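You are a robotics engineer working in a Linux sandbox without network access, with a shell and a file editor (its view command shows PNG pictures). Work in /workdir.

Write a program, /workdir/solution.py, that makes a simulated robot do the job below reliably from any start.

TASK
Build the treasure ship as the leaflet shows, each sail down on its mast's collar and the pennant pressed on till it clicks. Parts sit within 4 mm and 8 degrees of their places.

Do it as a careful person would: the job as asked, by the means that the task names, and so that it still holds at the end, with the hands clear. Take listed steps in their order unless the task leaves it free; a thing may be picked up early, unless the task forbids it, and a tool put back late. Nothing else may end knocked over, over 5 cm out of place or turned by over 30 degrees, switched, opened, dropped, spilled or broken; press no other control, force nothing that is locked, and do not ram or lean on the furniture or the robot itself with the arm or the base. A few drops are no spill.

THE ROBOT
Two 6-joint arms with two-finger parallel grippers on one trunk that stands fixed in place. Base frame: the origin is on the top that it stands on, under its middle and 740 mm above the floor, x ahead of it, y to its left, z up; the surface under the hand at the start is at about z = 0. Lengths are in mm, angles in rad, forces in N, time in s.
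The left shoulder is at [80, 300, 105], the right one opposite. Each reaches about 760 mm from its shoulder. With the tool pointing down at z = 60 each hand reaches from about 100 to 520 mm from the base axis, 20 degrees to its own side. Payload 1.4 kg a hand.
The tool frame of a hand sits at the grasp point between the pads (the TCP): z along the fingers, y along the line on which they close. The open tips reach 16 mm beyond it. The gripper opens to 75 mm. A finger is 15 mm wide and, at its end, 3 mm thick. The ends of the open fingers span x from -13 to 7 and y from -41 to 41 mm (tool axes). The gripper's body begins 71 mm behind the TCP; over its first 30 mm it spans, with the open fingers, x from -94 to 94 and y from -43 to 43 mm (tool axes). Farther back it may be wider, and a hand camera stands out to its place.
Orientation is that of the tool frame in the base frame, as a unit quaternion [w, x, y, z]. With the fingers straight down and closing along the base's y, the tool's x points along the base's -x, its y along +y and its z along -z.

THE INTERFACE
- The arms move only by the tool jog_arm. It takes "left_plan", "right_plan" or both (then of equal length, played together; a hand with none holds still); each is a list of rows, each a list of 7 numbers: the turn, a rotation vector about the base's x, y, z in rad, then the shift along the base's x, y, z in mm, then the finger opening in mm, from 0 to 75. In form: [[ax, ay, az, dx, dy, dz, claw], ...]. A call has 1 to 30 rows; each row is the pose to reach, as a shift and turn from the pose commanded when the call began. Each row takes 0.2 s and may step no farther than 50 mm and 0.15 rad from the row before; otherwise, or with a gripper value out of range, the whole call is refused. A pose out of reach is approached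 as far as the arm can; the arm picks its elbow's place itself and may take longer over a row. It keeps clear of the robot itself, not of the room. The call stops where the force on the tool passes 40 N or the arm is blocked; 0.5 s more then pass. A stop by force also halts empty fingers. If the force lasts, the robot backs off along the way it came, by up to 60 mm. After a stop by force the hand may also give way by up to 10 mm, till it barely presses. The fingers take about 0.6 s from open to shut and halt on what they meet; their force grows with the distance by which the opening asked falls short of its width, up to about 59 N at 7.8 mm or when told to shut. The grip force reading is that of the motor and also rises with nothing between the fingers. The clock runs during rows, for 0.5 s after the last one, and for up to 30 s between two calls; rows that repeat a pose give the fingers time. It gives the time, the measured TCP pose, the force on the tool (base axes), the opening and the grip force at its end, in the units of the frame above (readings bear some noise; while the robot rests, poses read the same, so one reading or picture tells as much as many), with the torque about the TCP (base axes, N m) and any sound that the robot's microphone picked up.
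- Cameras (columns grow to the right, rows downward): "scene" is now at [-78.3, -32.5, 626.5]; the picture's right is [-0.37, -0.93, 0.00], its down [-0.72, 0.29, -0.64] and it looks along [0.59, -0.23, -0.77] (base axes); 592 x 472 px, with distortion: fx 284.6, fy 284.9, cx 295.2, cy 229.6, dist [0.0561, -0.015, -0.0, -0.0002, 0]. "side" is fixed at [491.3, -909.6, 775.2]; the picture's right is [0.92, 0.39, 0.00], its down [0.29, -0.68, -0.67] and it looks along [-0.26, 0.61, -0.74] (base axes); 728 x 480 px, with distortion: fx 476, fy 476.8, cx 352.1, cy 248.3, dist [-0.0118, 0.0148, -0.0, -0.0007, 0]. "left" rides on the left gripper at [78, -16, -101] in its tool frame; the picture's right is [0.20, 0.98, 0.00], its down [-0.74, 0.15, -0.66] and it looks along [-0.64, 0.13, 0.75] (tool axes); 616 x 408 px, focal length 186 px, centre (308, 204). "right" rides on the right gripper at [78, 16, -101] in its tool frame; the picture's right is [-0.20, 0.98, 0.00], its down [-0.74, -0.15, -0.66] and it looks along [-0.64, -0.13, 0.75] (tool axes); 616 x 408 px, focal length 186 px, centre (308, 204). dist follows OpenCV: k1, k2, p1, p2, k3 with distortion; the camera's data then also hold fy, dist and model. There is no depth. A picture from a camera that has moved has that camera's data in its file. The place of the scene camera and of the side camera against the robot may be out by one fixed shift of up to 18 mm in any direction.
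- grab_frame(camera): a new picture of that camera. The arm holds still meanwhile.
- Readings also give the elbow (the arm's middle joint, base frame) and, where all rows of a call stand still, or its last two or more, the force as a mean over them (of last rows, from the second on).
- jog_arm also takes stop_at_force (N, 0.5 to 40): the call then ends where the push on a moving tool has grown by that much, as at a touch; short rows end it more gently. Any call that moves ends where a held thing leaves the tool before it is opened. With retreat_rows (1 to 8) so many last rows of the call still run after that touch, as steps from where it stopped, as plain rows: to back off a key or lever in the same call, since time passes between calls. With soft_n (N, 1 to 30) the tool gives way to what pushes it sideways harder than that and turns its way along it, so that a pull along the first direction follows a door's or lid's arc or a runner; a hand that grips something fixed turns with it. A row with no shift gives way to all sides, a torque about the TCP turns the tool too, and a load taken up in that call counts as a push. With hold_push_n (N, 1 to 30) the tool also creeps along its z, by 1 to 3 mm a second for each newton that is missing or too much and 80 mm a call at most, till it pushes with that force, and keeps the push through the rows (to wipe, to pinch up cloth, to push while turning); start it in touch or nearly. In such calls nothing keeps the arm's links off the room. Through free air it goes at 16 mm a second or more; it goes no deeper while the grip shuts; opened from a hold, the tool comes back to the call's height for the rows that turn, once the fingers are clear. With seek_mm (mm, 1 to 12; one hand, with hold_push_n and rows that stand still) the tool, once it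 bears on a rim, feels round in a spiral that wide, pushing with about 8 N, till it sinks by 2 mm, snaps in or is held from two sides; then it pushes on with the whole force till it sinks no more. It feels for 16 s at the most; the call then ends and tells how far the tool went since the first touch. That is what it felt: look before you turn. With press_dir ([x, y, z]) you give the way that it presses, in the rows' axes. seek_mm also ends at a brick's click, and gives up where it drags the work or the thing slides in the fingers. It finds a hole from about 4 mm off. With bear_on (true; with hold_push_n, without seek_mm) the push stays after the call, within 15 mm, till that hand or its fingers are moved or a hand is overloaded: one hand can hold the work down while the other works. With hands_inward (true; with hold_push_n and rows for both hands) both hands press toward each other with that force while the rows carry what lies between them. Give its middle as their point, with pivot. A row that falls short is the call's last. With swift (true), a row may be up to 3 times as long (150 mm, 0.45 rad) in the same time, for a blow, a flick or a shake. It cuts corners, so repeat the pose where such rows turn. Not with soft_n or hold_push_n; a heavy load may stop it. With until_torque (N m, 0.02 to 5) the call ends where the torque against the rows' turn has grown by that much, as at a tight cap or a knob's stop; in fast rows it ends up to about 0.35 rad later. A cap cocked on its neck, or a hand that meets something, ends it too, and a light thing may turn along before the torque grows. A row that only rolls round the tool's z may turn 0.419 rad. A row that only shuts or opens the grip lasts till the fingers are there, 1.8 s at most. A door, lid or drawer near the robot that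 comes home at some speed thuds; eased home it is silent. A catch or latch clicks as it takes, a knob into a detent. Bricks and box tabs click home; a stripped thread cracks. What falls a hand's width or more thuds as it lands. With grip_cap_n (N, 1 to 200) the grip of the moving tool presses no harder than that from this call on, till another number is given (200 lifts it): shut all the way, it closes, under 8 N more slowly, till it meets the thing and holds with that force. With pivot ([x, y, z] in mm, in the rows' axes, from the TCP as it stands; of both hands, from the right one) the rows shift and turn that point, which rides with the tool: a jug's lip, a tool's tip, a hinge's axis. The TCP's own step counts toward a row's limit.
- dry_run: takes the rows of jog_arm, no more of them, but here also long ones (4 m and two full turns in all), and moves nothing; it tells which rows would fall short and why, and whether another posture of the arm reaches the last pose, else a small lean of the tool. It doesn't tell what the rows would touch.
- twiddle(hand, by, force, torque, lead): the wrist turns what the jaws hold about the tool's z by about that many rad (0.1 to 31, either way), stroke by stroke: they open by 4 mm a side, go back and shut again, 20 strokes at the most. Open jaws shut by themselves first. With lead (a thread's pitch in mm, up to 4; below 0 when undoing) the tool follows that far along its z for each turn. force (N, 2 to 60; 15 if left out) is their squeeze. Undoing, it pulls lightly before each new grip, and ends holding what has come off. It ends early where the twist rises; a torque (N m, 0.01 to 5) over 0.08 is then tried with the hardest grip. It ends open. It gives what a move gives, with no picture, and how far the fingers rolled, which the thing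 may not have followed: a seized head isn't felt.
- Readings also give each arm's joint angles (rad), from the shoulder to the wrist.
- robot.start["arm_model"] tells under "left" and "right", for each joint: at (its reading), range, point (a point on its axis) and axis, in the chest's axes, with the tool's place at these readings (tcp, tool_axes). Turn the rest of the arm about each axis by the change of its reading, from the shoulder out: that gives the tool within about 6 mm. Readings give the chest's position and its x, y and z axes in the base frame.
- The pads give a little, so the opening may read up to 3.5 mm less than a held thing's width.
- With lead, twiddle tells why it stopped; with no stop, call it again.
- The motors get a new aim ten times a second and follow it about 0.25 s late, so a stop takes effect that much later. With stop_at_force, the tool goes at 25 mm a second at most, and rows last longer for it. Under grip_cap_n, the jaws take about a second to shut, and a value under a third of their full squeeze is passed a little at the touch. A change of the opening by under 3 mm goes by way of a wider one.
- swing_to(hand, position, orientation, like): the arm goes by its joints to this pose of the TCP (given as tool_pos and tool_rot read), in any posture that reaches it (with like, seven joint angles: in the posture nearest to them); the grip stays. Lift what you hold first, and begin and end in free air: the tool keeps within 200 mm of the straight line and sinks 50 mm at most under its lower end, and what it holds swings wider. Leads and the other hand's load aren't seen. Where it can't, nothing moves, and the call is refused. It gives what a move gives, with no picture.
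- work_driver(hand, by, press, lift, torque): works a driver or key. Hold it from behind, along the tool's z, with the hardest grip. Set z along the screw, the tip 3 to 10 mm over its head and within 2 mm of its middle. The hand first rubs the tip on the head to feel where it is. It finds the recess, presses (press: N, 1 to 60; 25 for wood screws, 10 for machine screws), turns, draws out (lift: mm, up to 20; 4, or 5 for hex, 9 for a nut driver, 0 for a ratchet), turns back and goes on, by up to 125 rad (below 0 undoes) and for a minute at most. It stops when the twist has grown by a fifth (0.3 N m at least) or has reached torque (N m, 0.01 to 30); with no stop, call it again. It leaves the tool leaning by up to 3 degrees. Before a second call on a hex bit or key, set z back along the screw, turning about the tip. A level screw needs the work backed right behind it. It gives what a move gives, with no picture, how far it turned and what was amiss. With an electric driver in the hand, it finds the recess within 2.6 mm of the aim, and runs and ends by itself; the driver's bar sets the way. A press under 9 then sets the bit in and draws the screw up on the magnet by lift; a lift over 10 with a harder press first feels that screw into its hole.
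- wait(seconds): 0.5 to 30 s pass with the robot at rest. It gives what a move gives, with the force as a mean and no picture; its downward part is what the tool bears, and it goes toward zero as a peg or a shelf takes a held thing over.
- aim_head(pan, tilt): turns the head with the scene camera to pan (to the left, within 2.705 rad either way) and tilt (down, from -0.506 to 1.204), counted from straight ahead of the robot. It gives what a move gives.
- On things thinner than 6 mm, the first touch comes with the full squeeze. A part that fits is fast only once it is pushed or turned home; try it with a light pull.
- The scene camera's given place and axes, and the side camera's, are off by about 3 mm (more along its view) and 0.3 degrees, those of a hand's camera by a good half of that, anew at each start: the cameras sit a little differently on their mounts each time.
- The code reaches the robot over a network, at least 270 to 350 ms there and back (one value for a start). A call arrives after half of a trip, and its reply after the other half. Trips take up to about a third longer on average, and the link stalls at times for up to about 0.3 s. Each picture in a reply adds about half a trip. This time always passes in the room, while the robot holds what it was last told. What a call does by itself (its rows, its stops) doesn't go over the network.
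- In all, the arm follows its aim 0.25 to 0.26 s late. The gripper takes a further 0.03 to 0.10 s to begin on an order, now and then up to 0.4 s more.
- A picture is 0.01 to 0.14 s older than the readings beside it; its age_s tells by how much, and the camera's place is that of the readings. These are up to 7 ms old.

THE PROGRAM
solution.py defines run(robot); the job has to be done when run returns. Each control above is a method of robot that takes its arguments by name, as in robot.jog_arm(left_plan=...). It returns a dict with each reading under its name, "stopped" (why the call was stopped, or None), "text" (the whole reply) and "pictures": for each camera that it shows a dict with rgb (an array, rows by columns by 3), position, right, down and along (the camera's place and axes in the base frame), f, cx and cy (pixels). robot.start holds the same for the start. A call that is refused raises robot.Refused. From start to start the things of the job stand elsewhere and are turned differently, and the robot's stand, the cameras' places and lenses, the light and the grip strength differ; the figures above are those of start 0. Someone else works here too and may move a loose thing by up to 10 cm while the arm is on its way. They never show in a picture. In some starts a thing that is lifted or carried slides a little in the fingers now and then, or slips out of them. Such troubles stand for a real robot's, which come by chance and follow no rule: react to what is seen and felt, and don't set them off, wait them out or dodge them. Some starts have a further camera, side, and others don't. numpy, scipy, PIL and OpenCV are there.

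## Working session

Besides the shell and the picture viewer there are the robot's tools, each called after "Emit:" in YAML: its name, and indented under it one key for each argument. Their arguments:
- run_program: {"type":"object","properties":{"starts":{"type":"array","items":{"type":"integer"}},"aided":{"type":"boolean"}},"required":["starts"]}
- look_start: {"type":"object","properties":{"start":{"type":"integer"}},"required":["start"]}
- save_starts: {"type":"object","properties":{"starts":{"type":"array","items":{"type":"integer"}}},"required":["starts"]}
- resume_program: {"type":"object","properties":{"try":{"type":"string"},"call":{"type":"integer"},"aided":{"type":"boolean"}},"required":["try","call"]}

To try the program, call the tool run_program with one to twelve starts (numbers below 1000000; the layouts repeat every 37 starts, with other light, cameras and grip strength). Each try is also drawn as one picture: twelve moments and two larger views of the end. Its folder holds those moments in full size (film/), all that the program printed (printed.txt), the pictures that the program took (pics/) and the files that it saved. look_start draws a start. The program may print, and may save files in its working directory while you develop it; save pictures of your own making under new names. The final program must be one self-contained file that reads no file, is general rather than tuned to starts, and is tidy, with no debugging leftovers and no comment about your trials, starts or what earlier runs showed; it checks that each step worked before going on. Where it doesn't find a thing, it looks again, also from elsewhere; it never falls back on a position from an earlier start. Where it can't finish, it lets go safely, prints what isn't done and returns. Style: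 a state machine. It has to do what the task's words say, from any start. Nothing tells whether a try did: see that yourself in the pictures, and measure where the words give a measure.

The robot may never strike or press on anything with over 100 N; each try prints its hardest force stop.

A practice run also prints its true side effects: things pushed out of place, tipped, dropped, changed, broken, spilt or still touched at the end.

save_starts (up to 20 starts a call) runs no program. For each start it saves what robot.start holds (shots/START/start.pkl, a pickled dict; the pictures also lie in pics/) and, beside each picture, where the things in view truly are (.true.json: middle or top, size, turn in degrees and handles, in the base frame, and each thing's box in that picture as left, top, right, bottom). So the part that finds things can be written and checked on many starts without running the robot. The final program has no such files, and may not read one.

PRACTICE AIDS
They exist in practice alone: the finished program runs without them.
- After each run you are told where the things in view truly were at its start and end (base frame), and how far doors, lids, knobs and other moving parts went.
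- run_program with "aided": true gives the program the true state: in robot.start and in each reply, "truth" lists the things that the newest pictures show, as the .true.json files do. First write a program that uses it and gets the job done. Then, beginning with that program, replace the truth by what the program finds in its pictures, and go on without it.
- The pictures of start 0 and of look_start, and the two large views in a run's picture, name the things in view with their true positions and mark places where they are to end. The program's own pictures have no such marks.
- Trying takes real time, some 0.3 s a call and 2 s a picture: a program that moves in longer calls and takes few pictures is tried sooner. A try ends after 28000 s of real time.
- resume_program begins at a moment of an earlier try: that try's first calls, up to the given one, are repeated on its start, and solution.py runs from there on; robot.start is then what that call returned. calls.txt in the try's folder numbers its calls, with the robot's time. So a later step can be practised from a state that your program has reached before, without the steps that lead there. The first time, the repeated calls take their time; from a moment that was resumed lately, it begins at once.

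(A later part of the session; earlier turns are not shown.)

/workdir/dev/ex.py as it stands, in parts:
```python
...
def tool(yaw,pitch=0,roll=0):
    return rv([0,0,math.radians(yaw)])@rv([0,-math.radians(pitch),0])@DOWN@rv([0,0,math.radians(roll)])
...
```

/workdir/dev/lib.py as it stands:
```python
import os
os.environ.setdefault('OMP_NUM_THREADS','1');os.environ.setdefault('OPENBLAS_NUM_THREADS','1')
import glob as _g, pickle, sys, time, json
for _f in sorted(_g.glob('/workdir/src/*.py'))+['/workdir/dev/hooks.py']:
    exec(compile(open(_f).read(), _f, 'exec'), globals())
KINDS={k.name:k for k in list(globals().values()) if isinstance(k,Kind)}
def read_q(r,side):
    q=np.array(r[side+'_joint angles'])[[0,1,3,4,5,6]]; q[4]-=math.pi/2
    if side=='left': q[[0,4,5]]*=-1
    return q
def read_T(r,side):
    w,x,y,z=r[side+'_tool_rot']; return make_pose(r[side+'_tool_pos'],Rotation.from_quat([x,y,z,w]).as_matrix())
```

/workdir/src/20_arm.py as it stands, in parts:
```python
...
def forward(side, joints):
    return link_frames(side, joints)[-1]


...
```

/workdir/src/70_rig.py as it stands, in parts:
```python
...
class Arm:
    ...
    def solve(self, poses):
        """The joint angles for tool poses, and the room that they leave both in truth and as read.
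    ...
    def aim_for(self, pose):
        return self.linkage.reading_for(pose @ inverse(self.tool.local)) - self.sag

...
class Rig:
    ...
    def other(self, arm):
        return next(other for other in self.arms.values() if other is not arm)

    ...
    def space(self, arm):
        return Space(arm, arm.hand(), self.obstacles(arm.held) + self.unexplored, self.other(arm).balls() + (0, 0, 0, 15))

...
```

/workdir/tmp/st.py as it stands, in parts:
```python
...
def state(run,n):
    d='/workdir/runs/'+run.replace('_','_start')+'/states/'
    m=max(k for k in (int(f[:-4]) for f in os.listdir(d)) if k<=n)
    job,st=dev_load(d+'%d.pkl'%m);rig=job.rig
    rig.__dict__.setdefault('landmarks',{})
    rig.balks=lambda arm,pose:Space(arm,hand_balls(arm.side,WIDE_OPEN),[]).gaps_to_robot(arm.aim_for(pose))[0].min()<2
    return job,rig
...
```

```bash
cd /workdir; cat src/85_handling.py src/90_job.py
```

```text
# --------------------------------------------------------------------------
# Handling: taking a part, fitting it, laying it down, swinging it round a mast.
# --------------------------------------------------------------------------

GRIP = 32.0
POISE, LAG = 5.5, 4.2  # Heights in mm: over an entry while lining up, and behind the command once a part bears on something.
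FEELERS = ((0, 0), (0, 0), (1, 0), (-1, 0), (0, 1), (0, -1), (2, 0), (-2, 0), (3, 0), (-3, 0))  # Along and across the line of sight.


def has_strayed(thing, pose):
    return norm(apply(thing.pose, thing.shape.corners) - apply(pose, thing.shape.corners)).max() > 16


def back_off(rig, arm):
    rig.glide(arm, arm.tool.pose @ shift(0, 0, -STAND_OFF), 8)


def let_go(rig, arm):
    arm.held = None
    rig.set_fingers(arm, opening_for(arm.width, PLAY_TO_LEAVE))
    back_off(rig, arm)


def take(rig, move, rise):
    arm, thing, planned = move.arm, move.thing, move.thing.pose
    grasp = inverse(planned) @ move.source @ move.grasp
    arm.opening = opening_for(move.width, PLAY_TO_TAKE)
    rig.reach(arm, thing.pose @ grasp @ shift(0, 0, -STAND_OFF))
    if not rig.look(arm, thing)[0] >= SEEN:
        raise Unseen(thing)
    rig.check_landmarks()
    if has_strayed(thing, planned):
        raise Setback(f"the {thing.kind.name} has moved")
    for back in (STAND_OFF - 8, 22, 0, 0, 0):
        seen = rig.settle(arm, thing.pose @ grasp @ shift(0, 0, -back), thing)[0]
        error = (inverse(arm.tool.pose) @ thing.pose @ grasp)[:3, 3]
        if seen < SEEN - 0.12 or has_strayed(thing, planned):
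            rig.glide(arm, arm.tool.pose @ shift(0, 0, back - STAND_OFF), 8)
            raise Unseen(thing)
        if norm(error) < 1.7:
            break
    rig.set_fingers(arm, 0, grip_cap_n=GRIP)
    note("grasp", error, arm.width, move.width)  # dev
    if arm.width < max(1.0, move.width - 3.5) or arm.width > move.width + 3:
        rig.set_fingers(arm, opening_for(max(move.width, arm.width), PLAY_TO_TAKE))
        back_off(rig, arm)
        raise Dropped(thing)
    thing.local = thing.local @ grasp @ inverse(move.grasp)
    rig.note_held(thing, arm, move.grasp)
    rig.look(arm, thing)
    rig.glide(arm, shift(0, 0, rise + 4) @ arm.tool.pose, 6)
    rig.look(arm, thing)
    note("in hand", dd(thing.local, inverse(move.grasp)), arm.width)  # dev


def lower(rig, arm, seat, heights):
    """Lower a held part through heights over a seat till it bears on something; gives its height then."""
    thing = arm.held
    for height in heights:
        rig.glide(arm, shift(0, 0, height) @ seat @ inverse(thing.local), 3.5, WIGGLE)
        reached = thing.pose[2, 3] - seat[2, 3]
        note("lower", height, dd(thing.pose, seat))  # dev
        if reached - height > LAG:
            break
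    return reached


class Fitting:
    """Puts a held part into its seat: lines it up by sight, feels whether it goes in, and tries beside if it doesn't."""

    def __init__(self, rig, arm, step, hull, bearer, yaw):
        self.rig, self.arm, self.thing, self.step, self.hull, self.bearer = rig, arm, arm.held, step, hull, bearer
        self.seat = shift(step.seat) @ turn(2, yaw)

    def line(self, entry, aside):
        """The pose at the foot of the upright line on which the part passes an entry, so far aside."""
        first = self.step.entries[0]
        if entry == first:
            return shift(aside - first * Z) @ self.bearer.pose @ self.seat @ shift(first * Z)
        pose = self.hull.pose @ shift(self.bearer.local[:3, 3]) @ self.seat
        return nudged(pose, np.r_[0, 0, 0, np.cross(Z, aside) / (first - entry)])

    def poise(self, height, entry, aside):
        for _ in range(3):
            pose = shift(0, 0, height) @ self.line(entry, aside) @ inverse(self.thing.local)
            if self.rig.settle(self.arm, pose, self.hull, self.bearer, self.thing)[1] < SEEN - 0.05:
                raise Unseen(self.bearer)
            if self.arm.grip.unsure:
                self.look_across()
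            error = difference(self.thing.pose, self.line(entry, aside))
            note("poise", height, error[:3], error[3:] / DEG)  # dev
            if norm(error[:2]) < (0.9 if height < entry + 10 else 3) and norm(error[3:]) < 1.5 * DEG:
                return

    def checkpoints(self, entry):
        """The heights at which to feel whether the part is still going down, till just over the next entry."""
        end = next((lower_entry + POISE for lower_entry in self.step.entries if lower_entry < entry), None)
        heights = [entry - 7] + list(np.arange(entry - 14, (end or 0) + 3, -18))
        return heights + ([end] if end else [-6, -12])

    def look_across(self):
        """Let the other hand's camera see how the part sits in the fingers."""
        rig, arm, thing, other = self.rig, self.arm, self.thing, self.rig.other(self.arm)
        grip = arm.grip = arm.grip._replace(unsure=False)
        try:
            point_camera_at(rig, thing.shape, thing.pose, arms=[other], ignored=[thing], used=[arm.camera.pose[:3, 3]])
        except Setback:
            return
        arm.grip = grip._replace(doubt=grip.doubt + 0.5 * thing.play)
        own, across = (rig.look(looker, self.hull, self.bearer, thing)[2] for looker in (arm, other))
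        arm.grip = Grip(thing.local, rig.belief.own_doubt(thing), False) if across >= SEEN else grip
        note("ACROSS", dd(arm.grip.local, grip.local))  # dev
        thing.local = arm.grip.local
        rig.park(other)
        if across < SEEN - 0.1 and not own > SEEN + 0.1:
            raise Setback(f"the {thing.kind.name} isn't held as it should be")

    def has_clicked(self):
        return any(sound in self.rig.heard for sound in ("snap", "click"))

    def passes(self, entry):
        """Try to get the part past an entry, and after the last one home."""
        rig, arm, heights = self.rig, self.arm, self.checkpoints(entry)
        for attempt, (ahead, across) in enumerate(FEELERS):
            sight = unit(apply(self.line(entry, np.zeros(3)), self.step.clear * Z) - arm.camera.pose[:3, 3])
            forth = unit(sight * (1, 1, 0))
            aside = 1.5 * (ahead * forth + across * np.cross(Z, forth))
            self.poise(entry + POISE, entry, aside)
            reached = lower(rig, arm, self.line(entry, aside), heights)
            if self.thing.kind is PENNANT:
                for newtons in (5, 9, 14):
                    if not self.has_clicked() and -7 < reached < entry - 3:
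                        rig.press(arm, newtons)
                if self.has_clicked():
                    return True
            elif -7 < reached < max(heights[-1] + POISE + 4, min(entry / 2, 6)):
                return True
            note("BLOCKED", reached, entry)  # dev
            arm.grip = arm.grip._replace(unsure=attempt % 6 == 0)
            rig.glide(arm, shift(0, 0, entry + POISE + 3 - reached) @ arm.tool.pose, 5)
        return False

    def run(self):
        rig, arm, step, centred = self.rig, self.arm, self.step, np.zeros(3)
        rig.reach(arm, shift(0, 0, step.clear + HOVER) @ self.line(step.entries[0], centred) @ inverse(self.thing.local))
        if not rig.look(arm, self.hull, self.bearer, self.thing)[2] >= SEEN:
            arm.grip = arm.grip._replace(unsure=True)
        self.poise(step.clear + HOVER - 3, step.entries[0], centred)
        rig.heard = ""
        if not all(self.passes(entry) for entry in step.entries):
            raise Setback(f"the {step.name} doesn't go in")
        rig.press(arm, 0)
        rig.note_seated(self.thing, self.bearer, shift(step.seat) if self.thing.kind in MASTS else self.seat)


def lay_down(rig, arm, pose):
    thing = arm.held
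    if rig.stand_at(thing.kind, pose):
        tray, stand, _ = rig.stand_at(thing.kind, pose)
        Fitting(rig, arm, stand, tray, tray, heading(pose) - heading(tray.pose)).run()
        rig.note_resting(thing, thing.pose)
    else:
        rig.reach(arm, shift(0, 0, LIFT) @ pose @ inverse(thing.local))
        rig.look(arm, thing)
        rig.settle(arm, shift(0, 0, HOVER) @ pose @ inverse(thing.local), thing)
        lower(rig, arm, pose, (2, -5, -10))
        rig.press(arm, 0)
        rig.note_resting(thing, shift(*(thing.pose - pose)[:2, 3], 0) @ pose)
    let_go(rig, arm)
    if not rig.look(arm, thing)[0] >= SEEN:
        raise Unseen(thing)


def swing(rig, thing, stroke):
    """Push a sail or the pennant round its mast, the last bit by sight."""
    arm, way, goal = stroke.arm, np.sign(stroke.angle), heading(thing.local) + stroke.angle
    rig.set_fingers(arm, 0)
    rig.reach(arm, stroke_tools(thing.pose, stroke.axes, stroke.point, -way * RUN_UP) @ shift(0, 0, -STAND_OFF))
    if rig.look(arm, thing.parent, thing)[1] < SEEN:
        raise Unseen(thing)
    for back in (STAND_OFF / 2, 0):
        rig.settle(arm, stroke_tools(thing.pose, stroke.axes, stroke.point, -way * RUN_UP) @ shift(0, 0, -back), thing.parent, thing)
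    start, pushed = thing.pose, -RUN_UP
    further = RUN_UP + way * wrap(goal - heading(thing.local)) - 8 * DEG
    for _ in range(6):
        angles = np.linspace(pushed, pushed + further, int(abs(further) / STROKE_STEP) + 2)[1:]
        rig.play(arm, [arm.aim_for(tool) for tool in stroke_tools(start, stroke.axes, stroke.point, way * angles)])
        thing.local = thing.local @ turn(2, way * (max(angles[-1], 0) - max(pushed, 0)))
        rig.belief.loosen(thing, thing.play)
        seen = rig.look(arm, thing.parent, thing)[1]
        pushed, further = angles[-1], min(way * wrap(goal - heading(thing.local)), 10 * DEG)
        note("swung", pushed / DEG, heading(thing.local) / DEG)  # dev
        if further < 1.5 * DEG or not seen >= SEEN or pushed > abs(stroke.angle) + 15 * DEG:
            break
    rig.glide(arm, stroke_tools(start, stroke.axes, stroke.point, way * max(pushed - RUN_UP, -RUN_UP)), 4)
    back_off(rig, arm)
# --------------------------------------------------------------------------
# The job, as a state machine: each state does its work and returns the next one.
# --------------------------------------------------------------------------


class Shipwright:
    MOST_SETBACKS, MOST_MOVES, MOST_REVIEWS = 7, 14, 3
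    TRUE_TO = 3.5 * DEG

    def __init__(self, robot):
        self.rig, self.hull, self.missing, self.loose = Rig(robot), None, [], []
        self.fitted, self.checked = {}, set()  # By the step's name: the part in its seat, and whether it was seen to be right.
        self.step, self.seat, self.move, self.setback, self.shunned = None, None, None, None, []
        self.setbacks, self.moves, self.reviews = Counter(), Counter(), 0

    def run(self):
        state = self.survey
        while state:
            try:
                note("STATE", state.__name__, self.step and self.step.name)  # dev
                dev_save(self, state)  # dev
                state = state()
            except (Setback, self.rig.robot.Refused) as setback:
                print(f"{state.__name__}: {setback}")
                note("SETBACK", setback)  # dev
                self.setback = setback
                self.setbacks[self.step] += 1
                hopeless = self.hull is None or self.setbacks[self.step] > self.MOST_SETBACKS + 3
                state = self.finish if hopeless else self.recover

    # The states.

    def survey(self):
        self.missing = survey(self.rig)
        self.hull = next((thing for thing in self.rig.things if thing.kind is HULL), None)
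        self.loose = [thing for thing in self.rig.things if thing.kind.vanes or thing.kind in MASTS]
        return self.choose if self.hull else self.finish

    def gather(self):
        """Before building, bring out a part that no hand would get at past the masts."""
        thing = self.loose[-1]
        self.step = [step for step in STEPS if step.kind is thing.kind][-1]
        self.moves[self.step] += 1
        if thing in self.rig.things and self.moves[self.step] <= 4:
            self.move = plan_early_move(self.rig, thing, self.step, self.hull, self.shunned)
            if self.move:
                dev_move(self.move)  # dev
                return self.fetch
        self.loose.pop()
        return self.choose

    def choose(self):
        if self.loose:
            return self.gather
        step = next((step for step in STEPS if step.name not in self.checked and self.is_open(step)), None)
        if step is not self.step:
            self.step, self.shunned = step, []
        if step is None:
            return self.review
        if step.name in self.fitted:
            return self.check
        parts = [thing for thing in self.rig.things if thing.kind is step.kind and thing not in self.fitted.values()]
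        if not parts:
            return self.search
        self.moves[step] += 1
        self.seat = self.bearer(step).pose @ shift(step.seat)
        self.move = plan_move(self.rig, parts, step, self.seat, self.shunned)
        dev_move(self.move)  # dev
        return self.fetch

    def search(self):
        Search(self.rig, self.missing, fallen=True).run(24)
        if not any(thing.kind is self.step.kind and thing not in self.fitted.values() for thing in self.rig.things):
            self.setbacks[self.step] += 3
            raise Setback(f"the {self.step.name} isn't found")
        return self.choose

    def fetch(self):
        move = self.move
        self.shunned.append(move.source @ move.grasp)
        take(self.rig, move, LIFT if move.thing.parent is World else self.step.clear + HOVER)
        return self.fit if move.last else self.lay_down

    def lay_down(self):
        lay_down(self.rig, self.move.arm, self.move.target)
        self.shunned = []
        return self.choose

    def fit(self):
        move, bearer = self.move, self.bearer(self.step)
        yaw = heading(inverse(self.seat) @ move.target)
        Fitting(self.rig, move.arm, self.step, self.hull, bearer, yaw).run()
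        self.fitted[self.step.name] = move.thing
        let_go(self.rig, move.arm)
        return self.check

    def check(self):
        thing = self.fitted[self.step.name]
        if not self.is_seen(thing):
            raise Unseen(thing)
        if not self.is_seated(self.step):
            self.undo(thing)
            raise Setback(f"the {self.step.name} doesn't sit right")
        if not self.is_true(thing):
            return self.trim
        self.checked.add(self.step.name)
        return self.choose

    def trim(self):
        thing = self.fitted[self.step.name]
        self.moves[self.step] += 1
        stroke = plan_stroke(self.rig, thing)
        if stroke:
            swing(self.rig, thing, stroke)
        elif self.is_true(thing, 1.8):
            self.checked.add(self.step.name)
        else:
            self.undo(thing)
            raise Setback(f"no hand gets at the {self.step.name} to swing it")
        return self.choose

    def review(self):
        """Look the ship over from two sides; whatever is in doubt is checked again."""
        self.reviews += 1
        things, seen, used = list(self.fitted.values()), set(), []
        points = np.vstack([apply(thing.pose, thing.shape.skin[::30]) for thing in things + [self.hull]])
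        for _ in range(2):
            arm = point_camera(self.rig, points, np.ones(len(points)), 280, used=used)
            seen.update(thing for thing, quality in zip(things, self.rig.look(arm, self.hull, *things)[1:]) if quality >= SEEN)
            used.append(arm.camera.pose[:3, 3])
        doubtful = {step.name for step in STEPS if step.name in self.checked
                    and not (self.fitted[step.name] in seen and self.is_seated(step) and self.is_true(self.fitted[step.name], 1.4))}
        note("doubtful", doubtful)  # dev
        self.checked -= doubtful
        return self.choose if doubtful and self.reviews < self.MOST_REVIEWS else self.finish

    def recover(self):
        """Get the hands clear and empty, and look for whatever went missing."""
        rig, lost = self.rig, getattr(self.setback, "thing", None)
        holder = next((arm for arm in rig.arms.values() if arm.held), None)
        if holder:
            self.draw_out(holder)
        for thing, quality in list(rig.landmarks.items()):
            if thing is lost or quality < GONE:
                find_fixture_again(rig, thing)
        if holder and lost in rig.landmarks and self.move.last and self.setbacks[self.step] < 3:
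            return self.fit
        if holder:
            self.put_aside(holder)
        if lost and lost not in rig.landmarks and (isinstance(self.setback, Dropped) or not self.is_seen(lost)):
            self.seek(lost)
        return self.choose

    def finish(self):
        for arm in self.rig.arms.values():
            with contextlib.suppress(Setback, self.rig.robot.Refused):
                if arm.held:
                    self.draw_out(arm)
                    self.put_aside(arm)
                self.rig.park(arm)
        undone = [step.name for step in STEPS if step.name not in self.checked]
        print("Not done: " + ", ".join(undone) if undone else "The ship is built.")
        dev_end(self)  # dev

    # What the states share.

    def bearer(self, step):
        return self.fitted.get(step.bearer) if step.bearer else self.hull

    def is_open(self, step):
        return self.bearer(step) and self.setbacks[step] <= self.MOST_SETBACKS and self.moves[step] <= self.MOST_MOVES

    def is_seated(self, step):
        local = self.fitted[step.name].local
        return norm(local[:3, 3] - step.seat) < 4 and lean(local) < 7 * DEG

    def is_true(self, thing, leniency=1.0):
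        return not thing.kind.vanes or abs(heading(thing.local)) < self.TRUE_TO * leniency

    def is_seen(self, thing):
        """Whether a thing is where it should be, as seen from here or else from other places."""
        rig, used = self.rig, []
        watched = [other for other in (thing.parent, thing) if other in rig.things]
        arm = min(rig.arms.values(), key=lambda arm: norm(arm.tool.pose[:3, 3] - thing.middle))
        for _ in range(3):
            if used or norm(arm.tool.pose[:3, 3] - thing.middle) > 200:
                arm = point_camera_at(rig, thing.shape, thing.pose, ignored=[thing], used=used)
            if rig.look(arm, *watched)[-1] >= SEEN:
                return True
            used.append(arm.camera.pose[:3, 3])
        return False

    def undo(self, thing):
        """Take the step that fitted this part as not done, and those that build on it."""
        for name, other in list(self.fitted.items()):
            if thing in (other, other.parent):
                del self.fitted[name]
                self.checked.discard(name)

    def seek(self, thing):
        """Look for a thing around where it was last known to be."""
        self.undo(thing)
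        self.rig.things.remove(thing)
        self.missing.append(thing)
        self.shunned = []
        Search(self.rig, self.missing, fallen=True, around=thing.middle).run(9)

    def draw_out(self, arm):
        """Lift what an arm holds clear of the place where it was to go."""
        step, above = self.step, self.move.target[:3, 3] + LIFT * Z
        if self.move.last:
            above = apply(self.bearer(step).pose, step.seat) + (step.clear + HOVER) * Z
        way = above - arm.held.pose[:3, 3]
        if way[2] > 0 and norm(way[:2]) < 25:
            self.rig.glide(arm, shift(way * Z) @ arm.tool.pose, 6)

    def put_aside(self, arm):
        """Lay down what an arm holds: at a free spot, or else where it came from."""
        pose = place_to_leave(self.rig, arm)
        lay_down(self.rig, arm, self.move.source if pose is None or lean(pose) > lean(self.move.source) + 0.3 else pose)


def run(robot):
    robot = Spy(robot)  # dev
    Shipwright(robot).run()
```

```bash
cd /workdir; cat lg; for s in 41 65 71 73 68; do echo == $s; grep -n -m3 "SETBACK" runs/019_start$s/log.txt | cut -c1-200; done
```

```text
#!/bin/bash
# lg RUN_START from to [pattern]
d=runs/${1%_*}_start${1#*_}
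awk -F/ -v a=$2 -v b=$3 '$1>=a && $1<=b' /workdir/$d/log.txt | grep -v "stops so far" | grep -E "${4:-.}" | sed 's/rigging tray/rig/; s/cargo tray/cargo/; s/  */ /g' | cut -c1-${W:-190}
== 41
508:498/1182 SETBACK the right arm stopped: out of reach
512:500/1202 SETBACK the right arm stopped: out of reach
522:509/1237 SETBACK the left arm stopped: out of reach
== 65
504:494/1197 SETBACK the right arm stopped: out of reach
509:496/1214 SETBACK the right arm stopped: out of reach
514:498/1227 SETBACK the right arm stopped: out of reach
== 71
131:145/410 SETBACK the left arm stopped: out of reach
135:147/422 SETBACK the left arm stopped: out of reach
139:149/436 SETBACK the left arm stopped: out of reach
== 73
211:261/784 SETBACK no free way for the left arm
214:261/784 SETBACK no free way for the left arm
217:261/784 SETBACK no free way for the left arm
== 68
453:448/1123 SETBACK the left arm stopped: out of reach
457:450/1131 SETBACK the right arm stopped: out of reach
466:456/1142 SETBACK the left arm stopped: out of reach
```

```bash
cd /workdir; cat dev/hooks.py; cat dev/stub.py; cat build.py; cat tmp/st.py; cat tmp/e.py | head -20
```

```text
# dev hooks, exec'd after src
import time as _time, pickle as _pickle
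np.set_printoptions(precision=1,suppress=True,linewidth=200)
DEV=dict(share={},t=0,n=0,truth=[],pic=0,t0=_time.time())
def note(*a):
    with open('log.txt','a') as f: print('%d/%.0f'%(DEV['n'],DEV['t']),*[round(float(x),2) if isinstance(x,(float,np.floating)) else x for x in a],file=f)
def dd(a,b): return difference(a,b)*[1,1,1,1/DEG,1/DEG,1/DEG]
class Spy:
    def __init__(s,r): s._r=r;s.start=r.start;s.Refused=r.Refused
    def __getattr__(s,n):
        def f(**k):
            r=getattr(s._r,n)(**k);DEV['n']+=1;DEV['t']=r.get('time_s',DEV['t'])
            if 'left_tool_pos' in r: DEV['last']=r
            if n=='grab_frame': DEV['truth']=r.get('truth',[]);DEV['picture']=r['pictures'][k['camera']]
            for t in r['text'].split('\n'):
                if t and t!='taken' and not t.startswith(('left_','right_','time_s','chest','head pan','stops so far')) and t!='done' and 'allow a turn' not in t: note('TEXT',t[:200])
            return r
        return f
_TN={'hull':('ship hull',0,0,29),'short mast':('short mast',0,0,73),'tall mast':('tall mast',0,0,100),'small sail':('small sail',-16.5,1.2,37),'large sail':('large sail',-27.1,.95,50),'cabin':('ship cabin',0,0,14),'roof':('cabin roof',0,0,13),'chest':('treasure chest',0,0,14.5),'barrel':('barrel',0,0,15),'rudder':('rudder',-13.5,0,28),'pennant':('masthead pennant',-13.2,0,13),'rigging tray':('ship rigging tray',0,0,13),'cargo tray':('ship cargo tray',0,0,12),'leaflet':('treasure ship leaflet',0,0,133)}
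def truth_of(th):
    nm,*c=_TN[th.kind.name];c=apply(th.pose,c);L=[t for t in DEV['truth'] if t['name']==nm]
    if not L: return ''
    t=min(L,key=lambda t:norm(t['centre']-c));per=360/th.kind.folds
    return 'e%.1f,%.1f,%.1f y%.0f t%.0f/%.0f z%.0f'%(*(c-t['centre']),(heading(th.pose)/DEG-t['yaw']+per/2)%per-per/2 if per>20 else 0,lean(th.pose)/DEG,t['tilt'],t['foot_top_z'][0])
def dev_look(rig,arm,view,found):
    things,found=list(found),list(found.values())
    note('look',arm.side[0] if arm else 's',*['| %s %.2f%s %s'%(t.kind.name,q,{1.:'*',6.:'**'}.get(DEV['share'].pop(t,0),''),truth_of(t) if 'tray' not in t.kind.name else '') for t,q in zip(things,found) if q==q or t.kind.pinches])
    if arm: view.pose=arm.camera.pose
    import os;os.makedirs('looks',exist_ok=True)
    _pickle.dump(dict(pic={**DEV['picture'],'rgb':cv2.imencode('.png',DEV['picture']['rgb'])[1]},truth=DEV['truth'],pose=view.pose,tool=arm and arm.tool.pose,width=arm and arm.width,all=[(t.kind.name,t.pose) for t in rig.things],things=[(t.kind.name,t.pose,q) for t,q in zip(things,found)]),open('looks/%d.pkl'%DEV['n'],'wb'))
def dev_suspect(tag,s,score):
    th=Thing(s.kind);th.local=s.pose
    if s.score>.4 and (score is None or score>0):
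        with open('suspects.txt','a') as f: print(DEV['n'],tag,s.kind.name,'|%.2f %.2f|'%(s.score,score or 0),th.middle.round(),truth_of(th),file=f)
def dev_move(m):
    t=[m.source@m.grasp,m.target@m.grasp]
    note('===== move',m.thing.kind.name,m.arm.side,'cost %.1f'%m.cost,'w',m.width,'at',m.grasp[:3,3],m.grasp[:3,2],'pitch',[round(180-lean(a)/DEG) for a in t],'from',m.source[:3,3].round(),'LAST' if m.last else 'to',m.target[:3,3].round(),round(heading(m.target)/DEG))
def _consts():
    ks=[k for k in list(globals().values()) if isinstance(k,Kind)]
    return {**{'k'+k.name:k for k in ks},**{'s'+k.name:k.shape for k in ks},**{'p'+s.name:s for s in STEPS}}
def dev_save(job,state):
    import os;os.makedirs('states',exist_ok=True);ids={id(v):k for k,v in _consts().items()}
    class P(_pickle.Pickler):
        def persistent_id(s,o): return 'robot' if isinstance(o,Spy) else ids.get(id(o))
    with open('states/%d.pkl'%DEV['n'],'wb') as f: P(f).dump((job,state.__name__))
def dev_load(path,robot=None):
    c={**_consts(),'robot':robot}
    class U(_pickle.Unpickler):
        def persistent_load(s,k): return c[k]
    return U(open(path,'rb')).load()
Dropped.__reduce__=Unseen.__reduce__=lambda s:(Setback.__new__,(type(s),),s.__dict__)
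def dev_resume(robot,path):
    import os
    job,state=dev_load(path,Spy(robot));DEV['n']=int(os.path.basename(path)[:-4]);job.survey=getattr(job,state);job.run()
def dev_end(job):
    for n,t in job.fitted.items(): note('END',n,dd(t.local,shift([s for s in STEPS if s.name==n][0].seat)))
    print(DEV['n'],round(_time.time()-DEV['t0']),round(_time.process_time()),__import__("resource").getrusage(0).ru_maxrss//1000)
import sys; sys.path.insert(0,'/workdir/dev')
from lib import *
import glob,re
head='''"""Builds the treasure ship.

The robot finds the kit by fitting the edges of known shapes to its pictures, and keeps all poses, with its own errors,
in one Kalman filter. A state machine then takes the leaflet's steps in order: it plans a grasp, fetches the part, lines
it up by sight, feels it home, looks whether it sits right, and recovers from whatever went wrong.
"""

'''
parts=[''.join(l for l in open(f) if not l.rstrip().endswith('# dev')).strip('\n') for f in sorted(glob.glob('/workdir/src/*.py'))]
open('/workdir/solution.py','w').write(head+'\n\n\n'.join(parts)+'\n')
import sys; sys.path.insert(0,'/workdir/dev')
from lib import *
import glob
os.chdir('/workdir/tmp')
def state(run,n):
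    d='/workdir/runs/'+run.replace('_','_start')+'/states/'
    m=max(k for k in (int(f[:-4]) for f in os.listdir(d)) if k<=n)
    job,st=dev_load(d+'%d.pkl'%m);rig=job.rig
    rig.__dict__.setdefault('landmarks',{})
    rig.balks=lambda arm,pose:Space(arm,hand_balls(arm.side,WIDE_OPEN),[]).gaps_to_robot(arm.aim_for(pose))[0].min()<2
    return job,rig
def why(run,n,name):
    job,rig=state(run,n);s=[s for s in STEPS if s.name==name][0]
    print(run,name,{k:(a.linkage.errors[:6]/DEG).round(1) for k,a in rig.arms.items()})
    for th in [t for t in rig.things if t.kind is s.kind and t not in job.fitted.values()]:
        p=Planner(rig,th,s,job.bearer(s).pose@shift(s.seat),[]);m=p.best()
        print(' at',th.pose[:3,3],'yaw %.0f lean %.0f'%(heading(th.pose)/DEG,lean(th.pose)/DEG),'low %.1f'%apply(th.pose,th.shape.corners)[:,2].min(),'first',np.isfinite(p.first.costs).sum(1),'last',np.isfinite(p.last.costs).sum(1),'stations',len(p.stations),'cost',m.cost)
    return p
if __name__=='__main__':
    for a in sys.argv[1:]:
        r,n,name=a.split(':');why(r,int(n),name)
import sys; sys.path.insert(0,'/workdir/dev')
from ed import sub
s=open('/workdir/src/70_rig.py').read()
a=s.index("    def park(self"); b=s.index("    def set_fingers(")
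s=s[:a]+'''    def park(self, arm, goal=None):
        """Raise an arm and swing it as far aside as the table goes, clear of the other arm and of that one's goal."""
        swings, other = np.outer(np.linspace(1.3, 0.1, 9), np.eye(6)[0] * SIDES[arm.side]), self.other(arm)
        postures = np.vstack([RAISED + swings - fold * np.array([0, 0.2, 0.17, 0, 0, 0]) for fold in range(3)])
        hand = np.vstack([hand_balls(arm.side, WIDE_OPEN), arm.hand()])
        to_room = np.minimum(Space(arm, hand, self.barriers).gap(postures), 28)
        to_other = np.minimum(Space(arm, hand, [], np.vstack([other.balls(), other.balls(goal)]) + (0, 0, 0, 40)).gaps(postures), 28)
        parked = postures[(to_room + to_other.mean(1) + 0.1 * to_other.min(1)).argmax()]
        if np.abs(arm.joints - parked).max() > 0.15:
            self.travel(arm, parked)

'''+s[b:]
open('/workdir/src/70_rig.py','w').write(s)
sub('70','self.park(self.other(arm), arm.balls(joints))','self.park(self.other(arm), joints)')
sub('70','self.park(self.other(arm), arm.balls(arm.solve(pose)[0]))','self.park(self.other(arm), arm.solve(pose)[0])')
sub('75','rig.park(rig.other(arm), arm.balls(joints))','rig.park(rig.other(arm), joints)')
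```

```bash
cd /workdir; W=260 ./lg 019_41 488 512; echo; W=260 ./lg 019_71 138 150; echo; W=260 ./lg 019_73 250 262 | head -20
```

```text
489/1154 look l | hull 0.74 e0.3,-1.8,-0.0 y0 t0/0 z0 | cargo 0.83 | tall mast 0.81 e0.4,-2.2,0.0 y0 t1/1 z16 | large sail 0.81 e0.0,-2.3,0.2 y0 t2/2 z98
489/1154 sag [ 2.3 3.6 -0.9 4. 5.4 1.2]
491/1157 look l | hull 0.75 e0.3,-1.7,-0.0 y0 t0/0 z0 | cargo 0.85 | tall mast 0.78 e-0.5,-2.1,0.0 y0 t1/1 z16 | large sail 0.83 e0.2,-2.6,0.2 y1 t2/2 z98
491/1157 swung 11.88 10.48
493/1159 look l | hull 0.76 e0.3,-1.6,0.0 y0 t0/0 z0 | cargo 0.84 | tall mast 0.80 e-0.5,-2.1,0.0 y0 t1/1 z16 | large sail 0.82 e-0.2,-2.2,-0.0 y0 t2/2 z98
493/1159 swung 21.88 1.26
495/1164 STATE choose large sail
495/1164 STATE check large sail
496/1164 look l | hull 0.77 e0.2,-1.7,0.0 y0 t0/0 z0 | cargo 0.84 | tall mast 0.81 e-0.5,-2.2,0.0 y0 t1/1 z16 | large sail 0.85 e-0.1,-2.3,-0.1 y0 t2/2 z98
496/1164 STATE choose large sail
497/1178 TEXT right hand out of reach, approached as far as the arm can: row 12 (row 12: joint 4 at its end (1 is at the shoulder); short by 11.0 mm and 0.07 rad)
498/1182 SETBACK the right arm stopped: out of reach
498/1182 STATE recover pennant
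498/1182 STATE choose pennant
499/1197 TEXT right hand out of reach, approached as far as the arm can: row 22 (row 22: joint 4 at its end (1 is at the shoulder); short by 21.0 mm and 0.122 rad)
500/1202 SETBACK the right arm stopped: out of reach
500/1202 STATE recover pennant
500/1202 STATE choose pennant
503/1221 TEXT left hand would fall short: row 26, 27 (row 26: the arm would meet the other arm; short by 6.0 mm and 0.0 rad; another posture of the arm reaches the last pose)
503/1221 ===== move pennant left cost 23.3 w 16 at [ 9.1 -9.1 20.8] [-0.5 0.5 -0.7] pitch [45, 45] from [ 127. -251. -0.] to [291. 526. 0.] -30
503/1221 STATE fetch pennant
506/1232 look l | pennant 0.84 e-1.8,-1.6,0.1 y1 t0/0 z0
508/1235 look l | pennant 0.81 e-1.7,-1.7,0.0 y1 t0/0 z0
508/1235 sag [-0.6 3.5 -4.5 2.1 -0.9 0.8]
509/1237 TEXT left hand out of reach, approached as far as the arm can: row 4 (row 4: the arm would meet the robot's body; short by 8.0 mm and 0.017 rad)
509/1237 SETBACK the left arm stopped: out of reach
509/1237 STATE recover pennant
509/1237 STATE choose pennant
510/1255 TEXT right hand out of reach, approached as far as the arm can: row 30 (row 30: the arm can't take that pose from this posture; short by 7.0 mm and 0.052 rad)
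511/1262 SETBACK the right arm stopped: out of reach
511/1262 STATE recover pennant
511/1262 STATE choose pennant

138/390 lower 3 [ 0.3 -0.3 3.8 -0. -0.2 0.2]
139/393 lower -6 [ 0.9 -0.5 0.5 -0.4 -0.3 0.2]
142/400 STATE check starboard barrel
143/400 look l | hull 0.70 e5.9,-0.7,-0.0 y0 t0/0 z0 | cargo 0.89 | barrel 0.62 e5.6,-1.1,0.0 y0 t1/0 z30
143/400 STATE choose starboard barrel
144/406 TEXT left hand out of reach, approached as far as the arm can: row 18 (row 18: the arm can't take that pose from this posture; short by 4.0 mm and 0.017 rad)
145/410 SETBACK the left arm stopped: out of reach
145/410 STATE recover chest
145/410 STATE choose chest
146/417 TEXT left hand out of reach, approached as far as the arm can: row 24 (row 24: joint 4 at its end (1 is at the shoulder); short by 17.0 mm and 0.087 rad)
147/422 SETBACK the left arm stopped: out of reach
147/422 STATE recover chest
147/422 STATE choose chest
148/430 TEXT left hand out of reach, approached as far as the arm can: row 27 (row 27: joint 4 at its end (1 is at the shoulder); short by 14.0 mm and 0.07 rad)
149/436 SETBACK the left arm stopped: out of reach
149/436 STATE recover chest
149/436 STATE choose chest
150/444 TEXT left hand out of reach, approached as far as the arm can: row 26 (row 26: the arm can't take that pose from this posture; short by 21.0 mm and 0.122 rad)

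251/764 look l | hull 0.79 e-1.4,2.4,-0.0 y-1 t0/0 z0 | cargo 0.80 | cabin 0.82 e-1.3,1.4,0.9 y-0 t0/0 z50
251/764 sag [ 2.1 5.2 3.8 -1.1 2. -0.3]
251/764 poise 13.0 [-0.8 -0.3 10.9] [0.2 0.2 0.1]
252/767 lower 0.5 [-0.2 -1.1 1.3 0. -0.3 0.1]
253/770 lower -6 [-0.3 -1. 1.3 -0.2 -0.6 -0.1]
256/776 STATE check cabin
257/776 look l | hull 0.80 e-1.4,2.4,-0.0 y-1 t0/0 z0 | cargo 0.84 | cabin 0.80 e-0.5,1.6,0.3 y0 t0/0 z40
257/776 STATE choose cabin
259/782 TEXT right hand would fall short: row 20, 23, 24, 25, 26, 27, 28 (row 20: the arm would meet the robot's body; short by 36.0 mm and 5.76 rad; no clear posture reaches the last pose from here; it does with 
261/784 TEXT right hand would fall short: row 20, 23, 24, 25, 26, 27, 28 (row 20: the arm would meet the robot's body; short by 36.0 mm and 5.76 rad; no clear posture reaches the last pose from here; it does with 
261/784 SETBACK no free way for the left arm
261/784 STATE recover roof
261/784 STATE choose roof
261/784 SETBACK no free way for the left arm
261/784 STATE recover roof
261/784 STATE choose roof
261/784 SETBACK no free way for the left arm
261/784 STATE recover roof
261/784 STATE choose roof
261/784 SETBACK no free way for the left arm
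```

```bash
cd /workdir; cat src/55_belief.py | sed -n 1,110p; cat > tmp/p1.py <<'E'
from st import *
np.set_printoptions(precision=2)
for run,n,side in (('019_41',496,'right'),('019_71',143,'left'),('019_73',261,'left'),('019_65',493,'right')):
    job,rig=state(run,n);arm=rig.arms[side]
    print(run,side,'joints',arm.joints,'errors',arm.linkage.errors[:6])
    for fold in range(3):
        p=RAISED+np.eye(6)[0]*SIDES[side]*1.3-fold*np.array([0,0.2,0.17,0,0,0])
        print('  ',fold,p,arm.solve(forward(side,p))[1],arm.aim_for(forward(side,p)),forward(side,p)[:3,3],rig.space(arm).gap(p))
    print('   now room',arm.solve(arm.tool.pose)[1],'gap',rig.space(arm).gap(arm.joints),'other',rig.other(arm).joints)
E
cd tmp; python p1.py
```

```text
# --------------------------------------------------------------------------
# Belief: one Kalman filter over the things' poses and the robot's own errors.
# --------------------------------------------------------------------------


def carry_step(lever):
    """What a step of a pose does at the end of a lever fixed to it."""
    return np.block([[np.eye(3), -cross_matrix(lever)], [np.zeros((3, 3)), np.eye(3)]])


def in_base_axes(pose):
    return np.kron(np.eye(2), pose[:3, :3])


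def about(pivot, pose, covariance):
    """The covariance of a pose whose doubt is given about a pivot."""
    lever = carry_step(pose[:3, 3] - pivot)
    return lever @ covariance @ lever.T


class World:
    pose = np.eye(4)

    @staticmethod
    def effects(point):
        return []


class Node:
    """A pose that is known only so well, in the base frame or riding on another node."""

    def __init__(self, local, parent=World):
        self.local, self.parent = local, parent

    @property
    def pose(self):
        return self.parent.pose @ self.local

    def move(self, step):
        self.local = nudged(self.local, step)

    def own_effect(self):
        return np.eye(6)

    def effects(self, point):
        """For this node and those that bear it, how their unknowns move a pose at this point."""
        effect = carry_step(point - self.pose[:3, 3]) @ in_base_axes(self.parent.pose) @ self.own_effect()
        return [(self, effect)] + self.parent.effects(point)


class Linkage(Node):
    """The tool on the arm's foot. Each joint is off its reading by a constant and by its share of the load."""

    DOUBT = np.diag(np.array([0.7, 0.6, 0.7, 4.3, 1.4, 3.5, 0.1, 0.5, 0.7, 1.0, 1.0, 0.7]) * DEG) ** 2

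    def __init__(self, side, foot):
        super().__init__(np.eye(4), foot)
        self.side, self.errors, self.joints = side, np.zeros(12), np.zeros(6)

    def shares(self, joints):
        return np.hstack([np.eye(6), np.diag(jacobian(self.side, joints)[2] / 300 + (0, 1, 1, 0, 0, 0))])

    def read(self, joints):
        self.joints = joints
        self.local = shift(-arm_base(self.side)) @ forward(self.side, joints + self.shares(joints) @ self.errors)

    def joints_for(self, pose):
        return solve_joints(self.side, shift(arm_base(self.side)) @ inverse(self.parent.pose) @ pose)

    def reading_for(self, pose):
        """The joint readings at which the tool truly has this pose."""
        joints = self.joints_for(pose)
        return joints - self.shares(joints) @ self.errors

    def move(self, step):
        self.errors = self.errors + step
        self.read(self.joints)

    def own_effect(self):
        return jacobian(self.side, self.joints) @ self.shares(self.joints)


class Belief:
    def __init__(self):
        self.slots, self.covariance = {}, np.zeros((0, 0))

    def reset(self, node, covariance):
        """Take a node in, or forget what was learnt about it."""
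        if node not in self.slots:
            self.slots[node] = slice(len(self.covariance), len(self.covariance) + len(covariance))
            self.covariance = np.pad(self.covariance, (0, len(covariance)))
        self.covariance[self.slots[node]] = self.covariance[:, self.slots[node]] = 0
        self.loosen(node, covariance)
        return node

    def loosen(self, node, covariance):
        self.covariance[self.slots[node], self.slots[node]] += covariance

    def own_doubt(self, node):
        return self.covariance[self.slots[node], self.slots[node]].copy()

    def fade(self, node, kept, covariance):
        """Keep only a share of what was learnt about a small error."""
        slot = self.slots[node]
        node.local = nudged(np.eye(4), kept * difference(node.local, np.eye(4)))
        self.covariance[slot] *= kept
        self.covariance[:, slot] *= kept
        self.loosen(node, (1 - kept ** 2) * covariance)

    def sensitivity(self, node, other, point):
019_41 right joints [-1.   -0.26  1.51  1.31 -0.01  0.  ] errors [-0.01  0.01  0.01  0.03 -0.05  0.07]
   0 [-1.3  -0.25  1.5   1.3   0.    0.  ] 0.2350000000000001 [-1.28 -0.28  1.5   1.28  0.06 -0.07] [ 131.06 -555.96  271.15] 25.812518540653855
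   1 [-1.3  -0.45  1.33  1.3   0.    0.  ] 0.2350000000000001 [-1.26 -0.46  1.31  1.29  0.07 -0.07] [ 120.86 -519.21  371.59] 45.0
   2 [-1.3  -0.65  1.16  1.3   0.    0.  ] -2.083821354923228 [ 1.3  -0.33  1.15  3.56  0.58  2.9 ] [ 100.21 -444.83  458.65] 45.0
   now room 0.22813612342420275 gap 45.0 other [-0.81 -0.36  2.04  0.6  -0.21 -0.7 ]
019_71 left joints [-1.01  0.51  1.26  1.16  0.14  0.57] errors [ 0.    0.   -0.    0.02 -0.01  0.03]
   0 [ 1.3  -0.25  1.5   1.3   0.    0.  ] 0.2350000000000001 [ 1.34 -0.25  1.5   1.28  0.02  0.  ] [131.06 555.96 271.15] -144.38097185406764
   1 [ 1.3  -0.45  1.33  1.3   0.    0.  ] 0.2350000000000001 [ 1.36 -0.45  1.33  1.28  0.06  0.01] [120.86 519.21 371.59] -75.0363508560614
   2 [ 1.3  -0.65  1.16  1.3   0.    0.  ] -2.083821354923228 [ 2.73 -0.33  0.71  2.22  1.3   1.  ] [100.21 444.83 458.65] -1.1077382378402922
   now room 0.3744552148614444 gap 26.247286011444192 other [-1.29 -0.25  1.5   1.29  0.01  0.01]
019_73 left joints [ 2.79 -0.35  1.2   3.6   0.42  3.04] errors [-0.    0.01  0.   -0.05  0.01 -0.03]
   0 [ 1.3  -0.25  1.5   1.3   0.    0.  ] 0.17902104389670703 [ 1.22 -0.26  1.5   1.35 -0.07 -0.03] [131.06 555.96 271.15] 12.569541499612114
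   1 [ 1.3  -0.45  1.33  1.3   0.    0.  ] 0.17335401918520787 [ 1.15 -0.45  1.32  1.36 -0.15 -0.05] [120.86 519.21 371.59] 45.0
   2 [ 1.3  -0.65  1.16  1.3   0.    0.  ] -2.083821354923228 [-0.33 -0.14  0.59  3.   -1.34 -1.8 ] [100.21 444.83 458.65] 45.0
   now room -2.0635332095392176 gap -6.1727445932184395 other [-1.29 -0.25  1.49  1.29  0.   -0.  ]
019_65 right joints [-1.31 -0.25  1.51  1.29 -0.01 -0.01] errors [0.   0.01 0.01 0.07 0.01 0.  ]
   0 [-1.3  -0.25  1.5   1.3   0.    0.  ] 0.2350000000000001 [-1.37 -0.26  1.47  1.25 -0.03 -0.07] [ 131.06 -555.96  271.15] 45.0
   1 [-1.3  -0.45  1.33  1.3   0.    0.  ] 0.2350000000000001 [-1.41 -0.45  1.28  1.26 -0.09 -0.08] [ 120.86 -519.21  371.59] 45.0
   2 [-1.3  -0.65  1.16  1.3   0.    0.  ] -2.083821354923228 [ 2.94 -0.25  0.99  3.39 -1.07 -2.73] [ 100.21 -444.83  458.65] 45.0
   now room 0.24400478016775096 gap 45.0 other [-1.02 -0.69  2.5   0.07  0.03 -0.51]
```

```bash
cd /workdir; for s in 39 45 47 55 66; do echo == $s; grep -E "SETBACK|table" runs/019_start$s/log.txt | cut -c1-110 | awk '{k=$0; sub(/^[^ ]* /,"",k); if(k!=p) print; p=k}' | head -24; done; grep found runs/019_start39/log.txt | cut -c1-120
```

```text
== 39
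8/8 table [ -20. -876.  692.  400.]
139/707 SETBACK the chest isn't seen where it should be
158/780 SETBACK the chest has got away from the fingers
181/933 SETBACK the chest isn't seen where it should be
227/1148 SETBACK the chest has got away from the fingers
255/1273 SETBACK the right arm stopped: out of reach
414/1614 SETBACK the rudder doesn't go in
== 45
8/8 table [ -20. -724.  748.  548.]
219/734 SETBACK the starboard barrel isn't found
671/1780 SETBACK the pennant has got away from the fingers
677/1799 SETBACK no way to bring the pennant to its place
== 47
8/8 table [ -20. -572.  740.  692.]
259/834 SETBACK the cabin isn't found
333/1182 SETBACK the rudder isn't found
558/1794 SETBACK the right arm stopped: out of reach
== 55
8/8 table [ -20. -724.  756.  540.]
535/1312 SETBACK the pennant isn't seen where it should be
545/1334 SETBACK no way to bring the pennant to its place
== 66
8/8 table [ -20. -836.  756.  444.]
349/936 SETBACK the cabin isn't seen where it should be
569/1427 SETBACK no way to bring the fore sail to its place
25/124 found rudder 1.56 e1.7,4.2,0.1 y1 t1/1 z7
28/156 found pennant 1.63 e9.4,7.5,-8.0 y0 t0/0 z8
28/156 found large sail 1.36 e7.5,8.1,-7.8 y0 t1/0 z8
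31/188 found roof 1.61 e2.5,0.5,-0.0 y0 t1/0 z8
33/214 found barrel 1.44 e3.1,1.0,0.0 y0 t0/0 z0
33/214 found barrel 1.21 e0.4,1.2,-0.0 y0 t0/0 z8
35/230 found cabin 1.58 e1.3,2.4,0.0 y1 t1/0 z0
44/343 found short mast 1.32 e18.6,-8.9,-8.3 y0 t1/0 z8
46/365 found chest 1.39 e-89.2,-670.2,-9.5 y50 t170/0 z8
49/392 found small sail 1.39 e2.7,0.3,0.0 y1 t0/0 z0
52/413 found tall mast 1.38 e4.1,11.5,-7.8 y0 t4/3 z8
54/430 found short mast 1.58 e7.6,5.5,-7.9 y0 t0/0 z8
176/890 found chest 1.19 e-105.9,-652.2,-9.5 y48 t170/0 z8
237/1212 found chest 1.23 e-128.7,-528.9,-9.5 y52 t170/0 z8
```

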